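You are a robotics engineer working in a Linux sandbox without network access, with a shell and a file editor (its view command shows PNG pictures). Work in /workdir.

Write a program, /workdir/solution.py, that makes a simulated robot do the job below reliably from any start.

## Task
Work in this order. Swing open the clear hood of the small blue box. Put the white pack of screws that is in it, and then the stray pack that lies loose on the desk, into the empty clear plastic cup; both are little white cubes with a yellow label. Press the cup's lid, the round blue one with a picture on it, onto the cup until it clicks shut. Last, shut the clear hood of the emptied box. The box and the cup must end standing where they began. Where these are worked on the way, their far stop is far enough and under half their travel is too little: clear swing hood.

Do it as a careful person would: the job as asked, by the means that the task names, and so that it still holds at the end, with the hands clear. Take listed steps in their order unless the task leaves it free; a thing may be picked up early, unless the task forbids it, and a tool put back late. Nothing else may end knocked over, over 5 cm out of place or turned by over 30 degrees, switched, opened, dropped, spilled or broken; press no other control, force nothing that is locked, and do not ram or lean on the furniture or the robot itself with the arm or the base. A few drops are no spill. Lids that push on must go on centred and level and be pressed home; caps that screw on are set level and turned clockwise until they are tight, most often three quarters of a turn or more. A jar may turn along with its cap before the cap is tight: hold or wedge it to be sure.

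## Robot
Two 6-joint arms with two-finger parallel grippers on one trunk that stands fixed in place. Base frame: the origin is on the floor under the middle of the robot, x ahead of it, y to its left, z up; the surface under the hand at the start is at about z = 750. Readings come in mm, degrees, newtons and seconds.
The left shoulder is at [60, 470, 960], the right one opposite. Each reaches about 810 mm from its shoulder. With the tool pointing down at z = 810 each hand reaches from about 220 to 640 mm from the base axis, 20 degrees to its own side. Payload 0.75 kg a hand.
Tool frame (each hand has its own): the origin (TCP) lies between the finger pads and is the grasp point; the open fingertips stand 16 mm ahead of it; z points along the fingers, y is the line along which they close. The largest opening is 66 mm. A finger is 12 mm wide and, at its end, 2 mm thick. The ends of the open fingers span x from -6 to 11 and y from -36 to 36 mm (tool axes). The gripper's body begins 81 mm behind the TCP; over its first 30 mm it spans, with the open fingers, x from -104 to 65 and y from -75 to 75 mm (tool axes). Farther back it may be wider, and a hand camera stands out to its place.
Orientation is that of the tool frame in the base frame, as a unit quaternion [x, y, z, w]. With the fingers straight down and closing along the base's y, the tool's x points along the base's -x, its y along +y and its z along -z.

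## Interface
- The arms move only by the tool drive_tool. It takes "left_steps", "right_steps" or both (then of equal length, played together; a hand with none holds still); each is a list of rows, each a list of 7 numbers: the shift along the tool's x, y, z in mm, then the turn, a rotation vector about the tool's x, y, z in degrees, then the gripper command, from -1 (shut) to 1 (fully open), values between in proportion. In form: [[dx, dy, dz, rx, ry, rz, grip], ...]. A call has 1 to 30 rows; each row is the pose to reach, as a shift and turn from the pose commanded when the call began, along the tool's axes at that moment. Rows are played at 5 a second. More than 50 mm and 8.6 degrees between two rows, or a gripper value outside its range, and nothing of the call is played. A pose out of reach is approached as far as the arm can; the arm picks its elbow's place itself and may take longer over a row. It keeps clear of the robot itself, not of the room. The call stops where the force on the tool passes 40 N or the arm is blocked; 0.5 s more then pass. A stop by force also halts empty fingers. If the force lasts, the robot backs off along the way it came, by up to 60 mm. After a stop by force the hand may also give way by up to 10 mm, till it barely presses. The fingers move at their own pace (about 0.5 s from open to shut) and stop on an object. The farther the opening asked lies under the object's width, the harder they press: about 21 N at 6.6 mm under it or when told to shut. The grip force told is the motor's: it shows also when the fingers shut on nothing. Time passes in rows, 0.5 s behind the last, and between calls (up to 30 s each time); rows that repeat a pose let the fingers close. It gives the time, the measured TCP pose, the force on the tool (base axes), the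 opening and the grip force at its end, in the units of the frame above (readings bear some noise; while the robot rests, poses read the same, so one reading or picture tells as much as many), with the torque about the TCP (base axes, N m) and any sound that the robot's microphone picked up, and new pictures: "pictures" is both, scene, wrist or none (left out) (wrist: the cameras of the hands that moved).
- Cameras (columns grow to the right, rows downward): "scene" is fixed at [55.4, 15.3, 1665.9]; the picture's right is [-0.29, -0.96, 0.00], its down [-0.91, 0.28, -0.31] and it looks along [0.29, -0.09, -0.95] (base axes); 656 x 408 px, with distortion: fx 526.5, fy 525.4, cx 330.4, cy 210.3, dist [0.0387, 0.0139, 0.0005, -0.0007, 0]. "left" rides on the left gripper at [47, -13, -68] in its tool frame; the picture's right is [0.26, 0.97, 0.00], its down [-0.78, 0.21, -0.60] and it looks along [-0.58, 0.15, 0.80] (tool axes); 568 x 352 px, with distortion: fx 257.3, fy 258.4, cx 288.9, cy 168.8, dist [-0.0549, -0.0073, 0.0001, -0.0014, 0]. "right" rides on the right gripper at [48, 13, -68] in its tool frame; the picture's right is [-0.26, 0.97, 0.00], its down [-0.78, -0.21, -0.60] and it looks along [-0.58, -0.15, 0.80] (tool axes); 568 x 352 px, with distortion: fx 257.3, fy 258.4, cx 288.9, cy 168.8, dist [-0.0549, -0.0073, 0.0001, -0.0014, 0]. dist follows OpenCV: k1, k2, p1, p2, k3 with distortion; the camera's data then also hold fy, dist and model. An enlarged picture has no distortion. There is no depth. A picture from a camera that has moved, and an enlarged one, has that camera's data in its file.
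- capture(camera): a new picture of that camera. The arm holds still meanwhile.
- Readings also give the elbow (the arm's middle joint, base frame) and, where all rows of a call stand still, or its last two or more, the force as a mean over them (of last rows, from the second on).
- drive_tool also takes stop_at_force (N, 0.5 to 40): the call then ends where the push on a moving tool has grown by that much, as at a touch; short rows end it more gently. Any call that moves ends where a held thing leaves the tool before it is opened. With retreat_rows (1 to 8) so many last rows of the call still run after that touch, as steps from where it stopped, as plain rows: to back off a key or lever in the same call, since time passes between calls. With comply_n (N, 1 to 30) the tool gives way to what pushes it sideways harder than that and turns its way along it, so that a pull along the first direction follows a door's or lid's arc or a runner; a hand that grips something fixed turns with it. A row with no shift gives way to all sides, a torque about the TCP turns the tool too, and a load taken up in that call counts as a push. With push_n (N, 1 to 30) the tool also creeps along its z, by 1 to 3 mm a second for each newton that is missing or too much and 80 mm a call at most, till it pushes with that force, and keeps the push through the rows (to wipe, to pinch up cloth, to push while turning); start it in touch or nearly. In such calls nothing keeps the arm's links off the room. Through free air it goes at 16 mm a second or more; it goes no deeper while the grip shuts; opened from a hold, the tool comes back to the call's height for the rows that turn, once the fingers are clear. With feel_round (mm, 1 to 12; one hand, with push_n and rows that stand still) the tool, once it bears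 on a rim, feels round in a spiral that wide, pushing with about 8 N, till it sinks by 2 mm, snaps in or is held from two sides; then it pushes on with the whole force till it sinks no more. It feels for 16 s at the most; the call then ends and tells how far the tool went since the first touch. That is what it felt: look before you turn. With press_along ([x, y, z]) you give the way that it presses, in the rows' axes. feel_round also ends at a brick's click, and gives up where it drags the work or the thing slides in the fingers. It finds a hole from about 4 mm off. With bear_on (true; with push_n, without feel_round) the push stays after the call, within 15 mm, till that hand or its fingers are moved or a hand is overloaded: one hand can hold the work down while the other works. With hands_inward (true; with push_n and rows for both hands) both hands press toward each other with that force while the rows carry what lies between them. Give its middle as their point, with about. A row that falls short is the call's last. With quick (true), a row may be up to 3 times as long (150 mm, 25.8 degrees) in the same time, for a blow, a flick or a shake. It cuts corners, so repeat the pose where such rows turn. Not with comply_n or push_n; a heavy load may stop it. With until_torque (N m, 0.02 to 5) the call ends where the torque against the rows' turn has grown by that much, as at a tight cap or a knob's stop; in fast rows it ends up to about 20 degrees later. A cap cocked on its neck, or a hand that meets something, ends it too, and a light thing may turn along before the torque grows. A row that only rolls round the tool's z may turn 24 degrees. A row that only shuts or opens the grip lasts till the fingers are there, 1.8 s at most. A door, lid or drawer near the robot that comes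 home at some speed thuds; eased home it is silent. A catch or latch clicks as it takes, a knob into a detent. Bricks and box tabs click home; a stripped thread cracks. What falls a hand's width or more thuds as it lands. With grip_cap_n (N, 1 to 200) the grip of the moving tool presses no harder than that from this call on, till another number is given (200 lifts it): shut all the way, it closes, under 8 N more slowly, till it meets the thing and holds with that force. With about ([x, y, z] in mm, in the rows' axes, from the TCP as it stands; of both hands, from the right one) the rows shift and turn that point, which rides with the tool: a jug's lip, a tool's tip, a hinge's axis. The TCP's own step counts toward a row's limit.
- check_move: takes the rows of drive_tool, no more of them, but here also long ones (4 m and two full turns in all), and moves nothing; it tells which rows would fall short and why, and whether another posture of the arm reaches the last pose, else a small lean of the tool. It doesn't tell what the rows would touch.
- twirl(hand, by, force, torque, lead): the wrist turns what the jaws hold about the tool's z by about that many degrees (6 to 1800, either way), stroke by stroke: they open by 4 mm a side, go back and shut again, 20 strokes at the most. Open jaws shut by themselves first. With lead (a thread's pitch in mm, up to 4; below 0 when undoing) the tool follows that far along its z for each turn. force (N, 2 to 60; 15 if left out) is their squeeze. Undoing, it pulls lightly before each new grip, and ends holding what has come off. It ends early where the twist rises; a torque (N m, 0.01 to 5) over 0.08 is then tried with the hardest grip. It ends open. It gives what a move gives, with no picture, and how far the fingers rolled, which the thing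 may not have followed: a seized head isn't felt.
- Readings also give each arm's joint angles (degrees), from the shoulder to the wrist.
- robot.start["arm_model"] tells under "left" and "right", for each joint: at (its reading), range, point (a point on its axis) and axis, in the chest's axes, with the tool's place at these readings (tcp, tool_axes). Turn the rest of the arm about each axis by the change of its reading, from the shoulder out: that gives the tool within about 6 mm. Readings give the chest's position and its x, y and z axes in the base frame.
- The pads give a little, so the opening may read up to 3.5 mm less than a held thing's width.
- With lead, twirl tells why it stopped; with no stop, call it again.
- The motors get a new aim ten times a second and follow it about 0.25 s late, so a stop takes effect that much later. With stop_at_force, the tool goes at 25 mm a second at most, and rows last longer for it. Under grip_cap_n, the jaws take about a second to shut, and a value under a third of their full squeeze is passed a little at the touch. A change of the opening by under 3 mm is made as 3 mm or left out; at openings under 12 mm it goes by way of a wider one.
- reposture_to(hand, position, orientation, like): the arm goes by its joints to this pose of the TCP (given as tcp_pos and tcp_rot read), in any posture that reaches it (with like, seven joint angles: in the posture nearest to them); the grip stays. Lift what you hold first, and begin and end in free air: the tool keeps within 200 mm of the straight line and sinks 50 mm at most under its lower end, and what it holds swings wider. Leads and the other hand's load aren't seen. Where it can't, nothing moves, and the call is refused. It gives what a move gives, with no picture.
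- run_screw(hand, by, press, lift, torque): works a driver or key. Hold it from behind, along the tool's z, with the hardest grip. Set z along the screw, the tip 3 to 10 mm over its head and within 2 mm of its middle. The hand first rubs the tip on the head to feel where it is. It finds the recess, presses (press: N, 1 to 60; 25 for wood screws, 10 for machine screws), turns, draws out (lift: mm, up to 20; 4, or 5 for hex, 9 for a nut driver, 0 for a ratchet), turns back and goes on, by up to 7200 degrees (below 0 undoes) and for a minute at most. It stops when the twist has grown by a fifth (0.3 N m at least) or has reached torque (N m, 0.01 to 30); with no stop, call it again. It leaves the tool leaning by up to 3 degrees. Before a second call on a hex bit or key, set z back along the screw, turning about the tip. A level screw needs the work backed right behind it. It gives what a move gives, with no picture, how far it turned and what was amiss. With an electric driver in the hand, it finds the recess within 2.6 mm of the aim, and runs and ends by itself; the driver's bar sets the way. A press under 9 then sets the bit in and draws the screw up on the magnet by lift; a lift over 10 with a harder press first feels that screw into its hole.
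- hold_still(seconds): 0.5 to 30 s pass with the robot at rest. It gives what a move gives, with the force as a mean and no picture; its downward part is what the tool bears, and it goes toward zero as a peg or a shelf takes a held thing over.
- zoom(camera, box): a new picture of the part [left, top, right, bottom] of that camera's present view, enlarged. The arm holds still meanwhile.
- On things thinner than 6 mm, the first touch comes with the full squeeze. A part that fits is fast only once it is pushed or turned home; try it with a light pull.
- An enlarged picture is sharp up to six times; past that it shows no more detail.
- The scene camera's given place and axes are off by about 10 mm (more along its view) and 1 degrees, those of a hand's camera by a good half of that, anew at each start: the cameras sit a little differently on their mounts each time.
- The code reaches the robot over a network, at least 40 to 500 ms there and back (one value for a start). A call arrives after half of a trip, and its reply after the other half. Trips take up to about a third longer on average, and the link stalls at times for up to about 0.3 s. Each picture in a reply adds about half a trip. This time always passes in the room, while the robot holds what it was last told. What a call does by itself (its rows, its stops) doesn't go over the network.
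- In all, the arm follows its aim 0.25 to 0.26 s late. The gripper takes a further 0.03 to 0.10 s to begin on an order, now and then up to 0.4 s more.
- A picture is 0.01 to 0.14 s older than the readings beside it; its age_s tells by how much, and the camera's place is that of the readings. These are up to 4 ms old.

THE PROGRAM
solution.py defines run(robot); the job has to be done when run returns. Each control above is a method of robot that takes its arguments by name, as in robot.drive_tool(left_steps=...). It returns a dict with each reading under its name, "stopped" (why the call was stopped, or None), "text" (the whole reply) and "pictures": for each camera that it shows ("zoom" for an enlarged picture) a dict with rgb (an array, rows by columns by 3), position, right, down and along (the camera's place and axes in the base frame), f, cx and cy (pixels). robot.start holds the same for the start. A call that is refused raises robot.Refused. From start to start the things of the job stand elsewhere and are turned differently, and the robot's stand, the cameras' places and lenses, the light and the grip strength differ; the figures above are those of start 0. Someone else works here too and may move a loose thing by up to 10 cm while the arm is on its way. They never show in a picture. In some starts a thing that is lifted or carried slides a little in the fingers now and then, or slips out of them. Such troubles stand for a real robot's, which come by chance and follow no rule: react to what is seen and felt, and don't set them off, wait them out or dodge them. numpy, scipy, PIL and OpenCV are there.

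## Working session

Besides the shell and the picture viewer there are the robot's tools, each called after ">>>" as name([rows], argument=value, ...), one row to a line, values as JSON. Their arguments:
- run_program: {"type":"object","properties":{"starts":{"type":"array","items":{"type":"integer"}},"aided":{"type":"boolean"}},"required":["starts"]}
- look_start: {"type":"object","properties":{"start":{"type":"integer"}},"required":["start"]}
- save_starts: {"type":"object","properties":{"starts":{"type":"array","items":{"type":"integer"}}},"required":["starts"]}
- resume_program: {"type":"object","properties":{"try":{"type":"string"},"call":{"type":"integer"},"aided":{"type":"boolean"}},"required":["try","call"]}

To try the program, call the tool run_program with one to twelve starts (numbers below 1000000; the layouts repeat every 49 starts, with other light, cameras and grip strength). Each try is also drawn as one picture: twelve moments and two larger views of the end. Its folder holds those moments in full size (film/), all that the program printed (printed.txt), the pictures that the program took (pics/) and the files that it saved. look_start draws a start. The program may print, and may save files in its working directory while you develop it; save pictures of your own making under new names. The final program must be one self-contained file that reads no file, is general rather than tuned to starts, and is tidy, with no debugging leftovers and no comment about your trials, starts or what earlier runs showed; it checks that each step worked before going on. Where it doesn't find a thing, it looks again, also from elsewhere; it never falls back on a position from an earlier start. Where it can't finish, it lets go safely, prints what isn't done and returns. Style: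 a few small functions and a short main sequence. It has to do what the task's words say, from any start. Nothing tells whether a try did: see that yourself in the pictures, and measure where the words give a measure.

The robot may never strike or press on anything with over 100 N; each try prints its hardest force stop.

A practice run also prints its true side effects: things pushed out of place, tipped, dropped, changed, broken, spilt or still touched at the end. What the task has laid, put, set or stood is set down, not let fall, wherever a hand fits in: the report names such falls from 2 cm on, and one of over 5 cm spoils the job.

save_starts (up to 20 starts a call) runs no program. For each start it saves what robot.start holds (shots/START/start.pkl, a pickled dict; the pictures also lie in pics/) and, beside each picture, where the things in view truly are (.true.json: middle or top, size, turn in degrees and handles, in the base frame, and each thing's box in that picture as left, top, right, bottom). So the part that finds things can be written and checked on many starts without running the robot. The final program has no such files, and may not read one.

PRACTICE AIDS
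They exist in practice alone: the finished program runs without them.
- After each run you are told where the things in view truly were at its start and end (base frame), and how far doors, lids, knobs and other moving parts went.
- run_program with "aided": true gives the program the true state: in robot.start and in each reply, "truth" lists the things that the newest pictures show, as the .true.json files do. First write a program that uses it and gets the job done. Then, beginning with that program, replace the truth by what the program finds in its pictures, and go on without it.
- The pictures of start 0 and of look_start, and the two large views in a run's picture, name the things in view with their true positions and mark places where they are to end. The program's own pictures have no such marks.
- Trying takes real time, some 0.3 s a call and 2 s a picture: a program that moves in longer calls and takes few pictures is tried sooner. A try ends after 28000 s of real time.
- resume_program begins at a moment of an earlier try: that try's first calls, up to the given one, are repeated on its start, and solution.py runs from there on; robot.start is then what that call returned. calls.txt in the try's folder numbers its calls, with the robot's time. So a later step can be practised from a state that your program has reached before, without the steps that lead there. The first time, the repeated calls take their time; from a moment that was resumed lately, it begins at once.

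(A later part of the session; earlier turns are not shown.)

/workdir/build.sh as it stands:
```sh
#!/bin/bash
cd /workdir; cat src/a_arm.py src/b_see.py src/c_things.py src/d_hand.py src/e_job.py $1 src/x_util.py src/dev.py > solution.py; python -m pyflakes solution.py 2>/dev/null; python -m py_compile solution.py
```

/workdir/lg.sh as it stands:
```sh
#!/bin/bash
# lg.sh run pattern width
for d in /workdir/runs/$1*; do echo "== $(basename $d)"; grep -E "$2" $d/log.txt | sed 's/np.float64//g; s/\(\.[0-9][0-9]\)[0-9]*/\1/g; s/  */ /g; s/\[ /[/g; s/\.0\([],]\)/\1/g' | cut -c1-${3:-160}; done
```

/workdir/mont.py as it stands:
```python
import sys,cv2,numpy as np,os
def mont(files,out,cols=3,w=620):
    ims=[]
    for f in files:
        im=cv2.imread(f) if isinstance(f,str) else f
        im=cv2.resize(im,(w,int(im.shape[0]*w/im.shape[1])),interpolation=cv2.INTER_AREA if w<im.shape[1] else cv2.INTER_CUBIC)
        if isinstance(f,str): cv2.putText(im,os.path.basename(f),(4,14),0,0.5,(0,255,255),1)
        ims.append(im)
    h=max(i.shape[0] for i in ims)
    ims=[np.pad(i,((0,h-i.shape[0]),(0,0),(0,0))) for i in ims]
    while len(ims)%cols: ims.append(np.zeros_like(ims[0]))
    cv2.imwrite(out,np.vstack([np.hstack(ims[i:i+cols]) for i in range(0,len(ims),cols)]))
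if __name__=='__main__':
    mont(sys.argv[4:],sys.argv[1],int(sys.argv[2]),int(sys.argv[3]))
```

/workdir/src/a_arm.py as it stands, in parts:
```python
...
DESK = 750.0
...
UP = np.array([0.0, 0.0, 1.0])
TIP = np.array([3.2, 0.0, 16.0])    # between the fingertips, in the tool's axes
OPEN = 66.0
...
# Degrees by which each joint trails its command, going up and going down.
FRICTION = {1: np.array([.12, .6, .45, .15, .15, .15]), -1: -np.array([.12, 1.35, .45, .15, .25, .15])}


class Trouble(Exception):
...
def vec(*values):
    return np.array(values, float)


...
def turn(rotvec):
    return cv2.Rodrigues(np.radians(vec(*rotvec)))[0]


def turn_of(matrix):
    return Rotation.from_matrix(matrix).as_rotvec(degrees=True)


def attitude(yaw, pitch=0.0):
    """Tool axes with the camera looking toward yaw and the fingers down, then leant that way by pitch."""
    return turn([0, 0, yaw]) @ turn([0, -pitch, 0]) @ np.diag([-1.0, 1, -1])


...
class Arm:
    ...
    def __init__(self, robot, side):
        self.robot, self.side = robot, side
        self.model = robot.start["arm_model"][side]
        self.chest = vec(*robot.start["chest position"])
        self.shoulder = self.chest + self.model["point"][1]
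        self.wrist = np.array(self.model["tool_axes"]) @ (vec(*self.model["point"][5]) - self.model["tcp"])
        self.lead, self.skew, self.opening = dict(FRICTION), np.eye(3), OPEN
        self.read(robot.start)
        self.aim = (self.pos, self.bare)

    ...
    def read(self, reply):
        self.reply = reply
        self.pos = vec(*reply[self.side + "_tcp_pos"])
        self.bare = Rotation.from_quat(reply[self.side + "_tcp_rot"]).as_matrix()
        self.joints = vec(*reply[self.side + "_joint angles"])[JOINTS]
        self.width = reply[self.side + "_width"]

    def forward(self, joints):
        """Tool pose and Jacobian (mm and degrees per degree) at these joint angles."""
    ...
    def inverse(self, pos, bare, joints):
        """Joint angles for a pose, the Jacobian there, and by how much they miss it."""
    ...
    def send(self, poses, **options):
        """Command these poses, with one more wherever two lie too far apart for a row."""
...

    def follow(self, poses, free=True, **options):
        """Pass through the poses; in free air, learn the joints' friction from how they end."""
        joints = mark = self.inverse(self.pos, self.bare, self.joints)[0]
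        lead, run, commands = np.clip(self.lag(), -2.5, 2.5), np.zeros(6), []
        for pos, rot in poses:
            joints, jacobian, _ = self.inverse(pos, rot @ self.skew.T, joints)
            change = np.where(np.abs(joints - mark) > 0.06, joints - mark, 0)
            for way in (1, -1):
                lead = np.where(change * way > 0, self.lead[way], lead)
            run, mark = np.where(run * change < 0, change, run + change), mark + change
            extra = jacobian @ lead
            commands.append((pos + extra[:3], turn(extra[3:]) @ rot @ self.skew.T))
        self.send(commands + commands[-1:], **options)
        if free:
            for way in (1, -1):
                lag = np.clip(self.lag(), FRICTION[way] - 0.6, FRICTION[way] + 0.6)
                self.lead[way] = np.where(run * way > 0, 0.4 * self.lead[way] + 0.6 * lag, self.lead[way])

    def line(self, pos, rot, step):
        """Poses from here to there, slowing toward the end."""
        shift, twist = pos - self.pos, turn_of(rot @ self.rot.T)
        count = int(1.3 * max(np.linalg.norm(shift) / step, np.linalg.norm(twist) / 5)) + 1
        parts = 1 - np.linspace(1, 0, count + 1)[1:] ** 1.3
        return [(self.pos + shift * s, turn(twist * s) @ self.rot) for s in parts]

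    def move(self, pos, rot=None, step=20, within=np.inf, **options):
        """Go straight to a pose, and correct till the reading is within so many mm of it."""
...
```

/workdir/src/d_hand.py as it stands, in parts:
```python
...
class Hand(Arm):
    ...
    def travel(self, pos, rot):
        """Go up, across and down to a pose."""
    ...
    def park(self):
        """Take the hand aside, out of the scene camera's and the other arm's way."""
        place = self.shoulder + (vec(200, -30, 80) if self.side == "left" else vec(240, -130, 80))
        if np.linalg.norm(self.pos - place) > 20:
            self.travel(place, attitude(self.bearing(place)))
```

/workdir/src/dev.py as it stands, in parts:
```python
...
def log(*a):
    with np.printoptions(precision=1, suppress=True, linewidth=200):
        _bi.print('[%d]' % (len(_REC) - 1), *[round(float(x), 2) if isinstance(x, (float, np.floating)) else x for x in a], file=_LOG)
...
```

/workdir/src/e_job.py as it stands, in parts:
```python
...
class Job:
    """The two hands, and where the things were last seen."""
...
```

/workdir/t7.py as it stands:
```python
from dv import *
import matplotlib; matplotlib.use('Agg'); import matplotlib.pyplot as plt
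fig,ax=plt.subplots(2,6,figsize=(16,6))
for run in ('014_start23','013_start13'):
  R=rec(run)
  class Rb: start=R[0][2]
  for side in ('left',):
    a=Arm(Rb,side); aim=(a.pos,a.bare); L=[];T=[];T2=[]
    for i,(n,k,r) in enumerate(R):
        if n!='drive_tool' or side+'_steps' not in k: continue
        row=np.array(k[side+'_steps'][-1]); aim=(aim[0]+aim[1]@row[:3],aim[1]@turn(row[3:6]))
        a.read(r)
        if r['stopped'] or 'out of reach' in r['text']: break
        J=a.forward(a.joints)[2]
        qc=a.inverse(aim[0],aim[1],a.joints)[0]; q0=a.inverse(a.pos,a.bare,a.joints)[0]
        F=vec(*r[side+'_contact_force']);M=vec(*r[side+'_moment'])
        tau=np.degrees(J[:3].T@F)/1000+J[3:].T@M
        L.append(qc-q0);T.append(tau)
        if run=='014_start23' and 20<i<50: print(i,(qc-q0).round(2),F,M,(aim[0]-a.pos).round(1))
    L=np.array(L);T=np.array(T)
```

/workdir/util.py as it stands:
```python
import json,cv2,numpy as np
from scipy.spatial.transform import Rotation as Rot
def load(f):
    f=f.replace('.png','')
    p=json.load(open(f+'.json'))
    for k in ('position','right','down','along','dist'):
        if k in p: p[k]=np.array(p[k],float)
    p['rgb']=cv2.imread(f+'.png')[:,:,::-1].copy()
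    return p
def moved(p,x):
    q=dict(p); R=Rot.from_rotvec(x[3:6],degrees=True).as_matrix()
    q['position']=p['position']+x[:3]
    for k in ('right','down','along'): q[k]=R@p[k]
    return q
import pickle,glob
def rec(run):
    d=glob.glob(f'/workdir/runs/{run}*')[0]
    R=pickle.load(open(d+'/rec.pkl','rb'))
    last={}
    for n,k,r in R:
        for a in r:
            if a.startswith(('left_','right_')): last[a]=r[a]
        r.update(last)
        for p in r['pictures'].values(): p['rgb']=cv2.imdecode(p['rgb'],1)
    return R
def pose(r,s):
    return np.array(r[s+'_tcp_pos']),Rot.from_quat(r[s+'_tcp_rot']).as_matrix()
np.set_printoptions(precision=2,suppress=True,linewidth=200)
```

```bash
cd /workdir; sed -i '/matplotlib/d; /plt\./d' t7.py; python t7.py
```

```text
22 [ 0.07  0.89  0.32 -0.21 -0.39  0.13] [ 0.7 -2.3  5.4] [0.32 0.01 0.36] [-2.3  1.5 -9.7]
23 [-0.06  0.61  0.16 -1.01 -0.72  0.91] [-8.  10.9  5.3] [0.25 0.04 0.38] [ 0.6 -0.2 -5.4]
24 [-0.1   2.01  0.52 -0.15 -0.97  1.04] [-8.  10.1 16.5] [0.48 0.12 0.34] [ -4.3   4.5 -22.1]
25 [-0.13  1.88  0.18  1.74 -0.29 -0.8 ] [-6.9  6.4 15.8] [ 0.56 -0.79  0.35] [ -5.8   5.  -21.4]
26 [-0.48  2.01  0.32  1.36  0.25 -0.36] [-7.9 10.2 13.6] [-0.23 -0.62 -0.31] [ -3.7   9.7 -23. ]
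27 [-0.14  2.05  0.1   0.67  0.83  0.34] [-7.8  9.6 11. ] [-0.27 -0.5  -0.33] [ -4.9   8.2 -21.7]
28 [-0.2   2.1  -0.11  0.77  1.06  0.13] [-6.4  9.1  9.9] [-0.27 -0.61 -0.28] [ -4.8   7.8 -21.3]
29 [-0.24  1.98  0.17  0.62  0.68  0.1 ] [-7.   7.3 10.4] [-0.19 -0.66 -0.23] [ -4.9   7.6 -21.3]
30 [ 0.06 -1.78  0.14 -0.08  0.27 -0.15] [ 10.1 -12.2  -7.3] [-0.31 -0.32 -0.14] [ 1.  -1.6 16.3]
31 [ 0.19 -1.69  0.33 -0.38 -0.01  0.49] [ 12.  -15.2  -3.5] [0.34 0.27 0.22] [ 0.  -1.5 13.9]
33 [ 0.18  0.53  0.71 -0.44 -0.31  0.41] [ 0.9 -2.2  4.4] [ 0.29 -0.01  0.33] [-3.4  2.2 -8.1]
34 [-0.06  0.72  0.05 -1.13 -0.6   0.78] [-8.2  9.6  5.7] [0.29 0.02 0.38] [ 0.9 -0.2 -5.6]
35 [-0.11  2.72  0.58  0.23 -1.03  1.12] [-9.8 10.5 22.1] [0.62 0.22 0.37] [ -6.5   6.8 -29.8]
36 [-0.    2.59  0.76  1.1  -0.49  0.56] [-7.5  8.  20.4] [ 0.24 -0.12 -0.1 ] [ -8.8   8.2 -30.5]
37 [-0.11  2.73  0.51  1.39  0.49  0.08] [-5.2  8.2 15.8] [-0.21 -0.55 -0.33] [ -8.3  10.8 -31. ]
38 [-0.19  2.73  0.64  1.24  0.45  0.25] [-5.5  7.  14.7] [-0.23 -0.54 -0.41] [ -8.4  11.1 -31.5]
39 [-0.2   2.87  0.46  0.85  0.84  0.59] [-5.7  6.8 14.4] [-0.25 -0.63 -0.31] [ -8.2  11.5 -31.9]
40 [-0.26  2.9   0.59  0.65  0.64  0.55] [-7.2  6.7 15.1] [-0.17 -0.64 -0.33] [ -8.   11.6 -32.6]
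41 [ 0.15 -1.78  0.47  0.03  0.09 -0.2 ] [ 12.4 -15.4  -5.6] [-0.33 -0.31 -0.1 ] [-0.7 -1.4 14.4]
42 [ 0.16 -1.45  0.35 -0.59 -0.21  0.57] [ 11.8 -15.2  -3.7] [0.31 0.26 0.19] [ 0.7 -1.2 11.8]
44 [-0.2   0.66 -0.34  0.    0.   -0.31] [-12.   12.8   1. ] [-0.03 -0.14 -0.02] [ 1.8  1.  -4.5]
45 [-0.17  0.82  0.1   0.03 -0.21 -0.02] [ 2.5 -1.9  5.6] [0.31 0.31 0.14] [ 0.   2.2 -8.5]
46 [-0.01  0.81 -0.24  0.05  0.1  -0.03] [-13.   15.3   2.2] [-0.25 -0.28 -0.13] [-0.6  0.7 -6.8]
47 [-0.06  0.81 -0.32 -0.06  0.19 -0.05] [-12.3  15.2   2. ] [-0.32 -0.3  -0.11] [ 0.1  1.2 -6.5]
48 [-0.15  0.54  0.14 -0.24 -0.4   0.01] [-8.3  8.   4.3] [0.25 0.21 0.15] [ 0.9  1.9 -5.8]
49 [-0.09  0.26  0.39 -0.45 -0.38  0.26] [-15.8  16.4   0.2] [-0.26 -0.37 -0.13] [ 0.7  2.2 -4.3]
```

```bash
cd /workdir; cat runs/011_start13/printed.txt | tail -20 | cut -c1-400; ls runs/011_start13; python - <<'E'
from dv import *
R=rec('011_start13')
last=None
for i,(n,k,r) in enumerate(R):
    c=[t['centre'] for t in r.get('truth') or [] if t['name']=='clear water cup']
    if n=='drive_tool' or (c and c[0]!=last): print(i,n,r.get('time'),r['left_tcp_pos'],r['right_tcp_pos'],c)
    if c: last=c[0]
print(R[-1][2]['text'][:1500])
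E
```

```text
calls.txt
film
film.png
log.txt
pics
printed.txt
rec.pkl
solution.py
0 start 0.0 [278.3, 82.5, 1091.7] [304.3, -180.8, 1086.6] [[424.0, -112.0, 795.0]]
1 drive_tool 2.6 [278.6, 82.8, 1028.9] [304.4, -180.8, 1086.6] [[424.0, -112.0, 795.0]]
2 drive_tool 6.8 [298.4, 440.3, 1041.9] [304.3, -180.9, 1086.7] [[424.0, -112.0, 795.0]]
3 drive_tool 9.6 [297.6, 440.7, 1041.5] [290.8, -180.9, 1031.4] [[424.0, -112.0, 795.0]]
4 drive_tool 14.2 [296.8, 440.4, 1041.2] [301.1, -599.6, 1036.8] [[424.0, -112.0, 795.0]]
10 drive_tool 20.8 [329.9, 259.0, 1000.4] [301.3, -600.8, 1037.6] [[424.0, -112.0, 795.0]]
11 drive_tool 25.0 [506.8, 73.1, 916.6] [301.5, -601.1, 1037.9] [[424.0, -112.0, 795.0]]
13 drive_tool 27.7 [506.3, 73.9, 874.6] [301.6, -601.2, 1037.9] [[424.0, -112.0, 795.0]]
15 drive_tool 31.2 [469.3, 105.2, 971.8] [301.6, -601.3, 1037.9] [[424.0, -112.0, 795.0]]
16 drive_tool 33.9 [291.8, 105.5, 1030.9] [301.6, -601.3, 1038.0] [[424.0, -112.0, 795.0]]
17 drive_tool 37.9 [299.3, 440.6, 1041.2] [301.7, -601.4, 1038.0] [[424.0, -112.0, 795.0]]
18 drive_tool 41.3 [298.6, 440.5, 1040.6] [328.8, -354.5, 1001.4] [[424.0, -112.0, 795.0]]
19 drive_tool 46.5 [298.0, 440.8, 1040.7] [424.1, -110.1, 945.6] [[424.0, -112.0, 795.0]]
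21 drive_tool 49.5 [297.8, 440.9, 1040.8] [423.0, -111.2, 884.9] [[360.0, -65.0, 795.0]]
22 zoom None [297.8, 440.9, 1040.8] [423.0, -111.2, 884.9] [[361.0, -65.0, 795.0]]
23 drive_tool 52.8 [297.6, 440.9, 1040.9] [387.9, -145.9, 975.4] [[361.0, -65.0, 795.0]]
24 drive_tool 54.8 [297.5, 441.0, 1040.9] [328.6, -198.0, 1000.7] [[361.0, -65.0, 795.0]]
25 drive_tool 58.0 [297.2, 441.0, 1041.2] [478.9, -248.3, 952.4] [[361.0, -65.0, 795.0]]
27 drive_tool 60.7 [297.1, 441.0, 1041.3] [479.6, -248.6, 898.6] [[361.0, -65.0, 795.0]]
29 drive_tool 63.8 [297.0, 441.0, 1041.4] [436.0, -272.0, 976.8] [[361.0, -65.0, 795.0]]
30 drive_tool 66.0 [297.0, 441.1, 1041.5] [318.5, -251.9, 1002.9] [[361.0, -65.0, 795.0]]
31 drive_tool 68.4 [296.9, 441.1, 1041.6] [322.1, -226.6, 935.3] [[361.0, -65.0, 795.0]]
33 drive_tool 71.3 [296.8, 441.1, 1041.7] [318.4, -226.1, 871.1] [[361.0, -65.0, 795.0]]
35 drive_tool 74.8 [297.1, 441.1, 1041.7] [282.0, -259.0, 980.0] [[361.0, -65.0, 795.0]]
time: 74.8
left_tcp_pos: [297.1, 441.1, 1041.7]
left_tcp_rot: [0.063, 0.998, -0.007, 0.006]
left_contact_force: [3.7, 0.1, -0.1]
left_moment: [0.03, -0.02, 0.02]
left_width: 65.9
left_gripper_force: 0.0
left_joint angles: [6.3, -23.1, 0.0, 116.5, 0.8, 85.9, -1.0]
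left_elbow: [-3.0, 477.1, 1258.8]
right_tcp_pos: [282.0, -259.0, 980.0]
right_tcp_rot: [-0.372, 0.928, 0.002, 0.006]
right_contact_force: [-0.3, 0.8, -9.8]
right_moment: [0.26, -0.22, -0.03]
right_width: 65.9
right_gripper_force: 0.0
right_joint angles: [43.6, -8.2, 0.0, 114.8, 0.0, 72.7, -0.2]
right_elbow: [71.9, -459.0, 1264.9]
right joints allow a turn about the tool's z of: [170.0, -170.0]
chest position: [0.0, 0.1, 959.9]
chest axes: [[1.0, 0.0, 0.0], [0.0, 1.0, 0.0], [0.0, 0.0, 1.0]]
```

```bash
cd /workdir; cp src/e_job.py src/old_e_job.py; python - <<'E'
import re
s=open('src/a_arm.py').read()
s=s.replace('''-1: -np.array([.12, 1.35, .45, .15, .25, .15])}
''','''-1: -np.array([.12, 1.35, .45, .15, .25, .15])}
STIFFNESS = 80.0            # of a joint: N mm of work per degree, for each degree that it is held back
''')
s=s.replace('''self.lead, self.skew, self.opening = dict(FRICTION), np.eye(3), OPEN
''','''self.lead, self.skew, self.opening, self.clicks = dict(FRICTION), np.eye(3), OPEN, 0
''')
s=s.replace('''        self.width = reply[self.side + "_width"]
''','''        self.width = reply[self.side + "_width"]
        self.clicks += "heard: click" in reply["text"]
''')
old=s[s.index('    def follow('):s.index('    def line(')]
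new='''    def follow(self, poses, push=None, **options):
        """Pass through the poses, bearing down with push newtons; in free air, learn the joints' friction."""
        joints = mark = self.inverse(self.pos, self.bare, self.joints)[0]
        lead, run, commands = np.clip(self.lag(), -2.5, 2.5), np.zeros(6), []
        for pos, rot in poses:
            joints, jacobian, _ = self.inverse(pos, rot @ self.skew.T, joints)
            change = np.where(np.abs(joints - mark) > 0.06, joints - mark, 0)
            run, mark = np.where(run * change < 0, change, run + change), mark + change
            strain = -(push or 0) * jacobian[2] / STIFFNESS
            if push is not None:
                lead = np.where(run == 0, 0, lead)
            for way in (1, -1):
                lead = np.where(np.where(change == 0, strain, change) * way > 0.05, self.lead[way], lead)
            extra = jacobian @ (lead + strain)
            commands.append((pos + extra[:3], turn(extra[3:]) @ rot @ self.skew.T))
        self.send(commands + commands[-1:], **options)
        if push is None:
            for way in (1, -1):
                lag = np.clip(self.lag(), FRICTION[way] - 0.6, FRICTION[way] + 0.6)
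                self.lead[way] = np.where(run * way > 0, 0.4 * self.lead[way] + 0.6 * lag, self.lead[way])

'''
s=s.replace(old,new)
open('src/a_arm.py','w').write(s)
E
cat > x5.py <<'E'

def run(robot):
    job = Job(robot)
    job.left.park()
    hand = job.right
    for p, rot in ((vec(330, -60, DESK), attitude(50)), (vec(300, -260, DESK), attitude(30))):
        hand.opening = 0
        touch = p - rot @ TIP
        hand.travel(touch + 30 * UP, rot)
        hand.move(touch + 3 * UP, rot, 6)
        for push in (0, 4, 8, 12, 16, 20, 24, 28, 32, 20, 10, 0):
            hand.follow([(touch, rot)] * 2, push)
            log('push', push, hand.pos - touch, turn_of(hand.rot @ rot.T), vec(*hand.reply['right_contact_force']), hand.lag() * 10)
        hand.move(touch + 30 * UP, rot, 6)
E
./build.sh x5.py
```

```text
(no output)
```

>>> run_program(starts=[23], aided=true)

```text
start 23: the program ran to its end; ended at 51 s after 30 calls; force stops 1, the hardest at 40 N; side effects: water cup is still touched; picture: runs/015_start23/film.png
truly, at the start (base frame, mm): clear swing hood middle [468.0, 75.0, 803.0], turned to -0.0 degrees (shut 0.0, open 72.0); sealed pack of screws middle [467.0, 75.0, 765.0], turned -90.0 degrees; clear water cup middle [300.0, -184.0, 795.0], turned 178.0 degrees; sealed pack of screws middle [292.0, -349.0, 761.0], turned 48.0 degrees; blue cup lid middle [430.0, -250.0, 863.0], turned -90.0 degrees; white talc bottle middle [430.0, -250.0, 803.0], turned -90.0 degrees; blue bottle cap middle [538.0, 279.0, 1061.0], turned -50.0 degrees; blue swing-hood box middle [479.0, 75.0, 772.0], turned -90.0 degrees; large water bottle middle [538.0, 279.0, 907.0], turned -50.0 degrees; loudspeaker module middle [534.0, -168.0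, 755.0], turned -87.0 degrees; used tissue wad middle [596.0, -201.0, 753.0]; white phone battery middle [583.0, -146.0, 755.0], turned -87.0 degrees; red precision screwdriver middle [609.0, -46.0, 754.0], turned -131.0 degrees; opened grey phone middle [597.0, -145.0, 753.0], turned -87.0 degrees; short side strap middle [522.0, -459.0, 757.0]; green main board middle [616.0, -300.0, 755.0], turned 112.0 degrees
truly, at the end (base frame, mm): clear swing hood middle [468.0, 75.0, 803.0], turned to -0.0 degrees (shut 0.0, open 72.0); sealed pack of screws middle [467.0, 75.0, 765.0], turned -90.0 degrees; clear water cup middle [300.0, -183.0, 795.0], turned 178.0 degrees; sealed pack of screws middle [292.0, -349.0, 761.0], turned 48.0 degrees; white talc bottle middle [430.0, -250.0, 803.0], turned -90.0 degrees; blue cup lid middle [430.0, -250.0, 863.0], turned -90.0 degrees; loudspeaker module middle [534.0, -168.0, 755.0], turned -87.0 degrees; short side strap middle [522.0, -459.0, 757.0]; used tissue wad middle [596.0, -201.0, 753.0]; white phone battery middle [583.0, -146.0, 755.0], turned -87.0 degrees; opened grey phone middle [597.0, -145.0, 753.0], turned -87.0 degrees; green main board middle [616.0, -300.0, 755.0], turned 112.0 degrees; black head mount plate middle [524.0, -494.0, 758.0], turned -86.0 degrees; blue bottle cap middle [538.0, 279.0, 1061.0], turned -50.0 degrees; black head strap middle [568.0, -496.0, 759.0]; large water bottle middle [538.0, 279.0, 907.0], turned -50.0 degrees
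truly, parts that move: clear swing hood turns from 0 (shut) to 72 (open) degrees: -0 at the start, -0 to -0 on the way, -0 at the end

  File "solution.py", line 893, in run
    _run(_Proxy(robot))
    ~~~~^^^^^^^^^^^^^^^
  File "solution.py", line 837, in run
    hand.follow([(touch, rot)] * 2, push)
    ~~~~~~~~~~~^^^^^^^^^^^^^^^^^^^^^^^^^^
  File "solution.py", line 163, in follow
    self.send(commands + commands[-1:], **options)
    ~~~~~~~~~^^^^^^^^^^^^^^^^^^^^^^^^^^^^^^^^^^^^^
  File "solution.py", line 141, in send
    raise Trouble(f"the {self.side} arm was stopped: {self.reply['stopped'] or 'out of reach'}")
<run_path>.Trouble: the right arm was stopped: stopped in row 3 (right hand): the force on the tool passed its limit at 40 N (the readings are from after the stop); the commanded pose is now the measured one
```

```bash
cd /workdir; ./lg.sh 015 "push|STOP"
```

```text
== 015_start23
[6] push 0 [1. -0.7 0.4] [-0.2 -0.2 0.1] [4.1 4.3 8.1] [0.4 3. 7.8 8.7 -5.6 -0.8]
[7] push 4 [1. -0.7 0.3] [-0.2 -0.2 0.1] [-1.8 -2.7 11.2] [0.4 7.2 9.9 8.7 -5.4 -5. ]
[8] push 8 [1. -0.7 0.3] [0. -0.1 0.1] [0.8 0.4 12.2] [1.2 12.2 10.7 6.3 -3.6 -2.8]
[9] push 12 [0.9 -0.7 0.4] [-0.1 -0. -0.3] [1.3 -0.6 14.7] [1.4 15.9 14.5 6.9 1.1 -1.4]
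[10] push 16 [1. -0.7 0.4] [-0.1 -0. -0.2] [4.2 3.9 19.7] [1.6 20.1 16.8 6.8 -6.2 -5.9]
[11] push 20 [1. -0.6 0.4] [-0.1 -0. -0.2] [-1.3 -4.1 24.3] [1.5 24.3 19.2 6.8 -6.3 -5.9]
[12] push 24 [1. -0.7 0.3] [0. 0. -0.2] [6.5 6.9 30.6] [1.9 28.9 20.4 5.6 -5.1 -4.8]
[13] push 28 [0.9 -0.6 0.4] [-0.2 -0.4 -0.2] [-2.3 -5.2 30.3] [0.1 33.4 22.4 5.2 -0.4 -5.2]
[14] push 32 [0.9 -0.6 0.4] [-0. -0.3 -0.2] [-1.6 -3. 35.4] [0.3 38.4 23.2 8.3 1.5 -7.3]
[15] push 20 [1. -0.7 0.3] [-0. 0.1 0.1] [11.3 15.7 25.7] [1.7 24.1 19.4 4.7 0.6 -1.5]
[16] push 10 [0.9 -0.7 0.3] [-0.1 -0.4 0.1] [5. 7.6 15.1] [0.4 14.9 10.7 3.1 -2.3 -0.7]
[17] push 0 [0.7 1.7 1.5] [0.2 -0.1 0.1] [-8.8 -12.6 3.5] [-0.2 2.3 -1.2 5.2 0.2 -3.6]
[23] push 0 [0.6 0.3 0.2] [0.1 0. 0.2] [-8.7 -8.8 7.8] [2.3 5.9 -2.5 -0.6 1.6 0.2]
[24] push 4 [1.6 0.3 0. ] [0.3 -0.1 0.2] [1.2 -0.2 7.3] [3.8 8. 6.1 -1.7 1.3 5.3]
[25] push 8 [0.8 0.3 -0.1] [0. -0.1 0. ] [5.1 1.4 15.3] [1.6 11. 7. 2.2 2.8 -1.6]
[26] push 12 [0.7 0.2 -0.2] [0.1 -0.1 -0.2] [1.3 -1.3 13.4] [0.9 14. 7.6 4.1 3.8 -0.4]
[27] push 16 [0.7 0.2 -0.2] [0.1 -0.1 -0.2] [8. 2.7 20.5] [2.2 16.8 9. 0.4 3.8 -0.7]
[28] push 20 [0.6 0.2 -0.2] [0.2 -0.2 -0.1] [5.1 0. 25.2] [1.8 20. 9.5 1.3 5.4 -0.4]
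[29] push 24 [0.5 0.2 -0.2] [0.1 -0.2 -0.1] [3.5 2.6 28.2] [-0.3 22.8 11.1 2. 4.7 -2.9]
[30] STOPPED stopped in row 3 (right hand): the force on the tool passed its limit at 40 N (the readings are from after the stop); the commanded pose is now the
```

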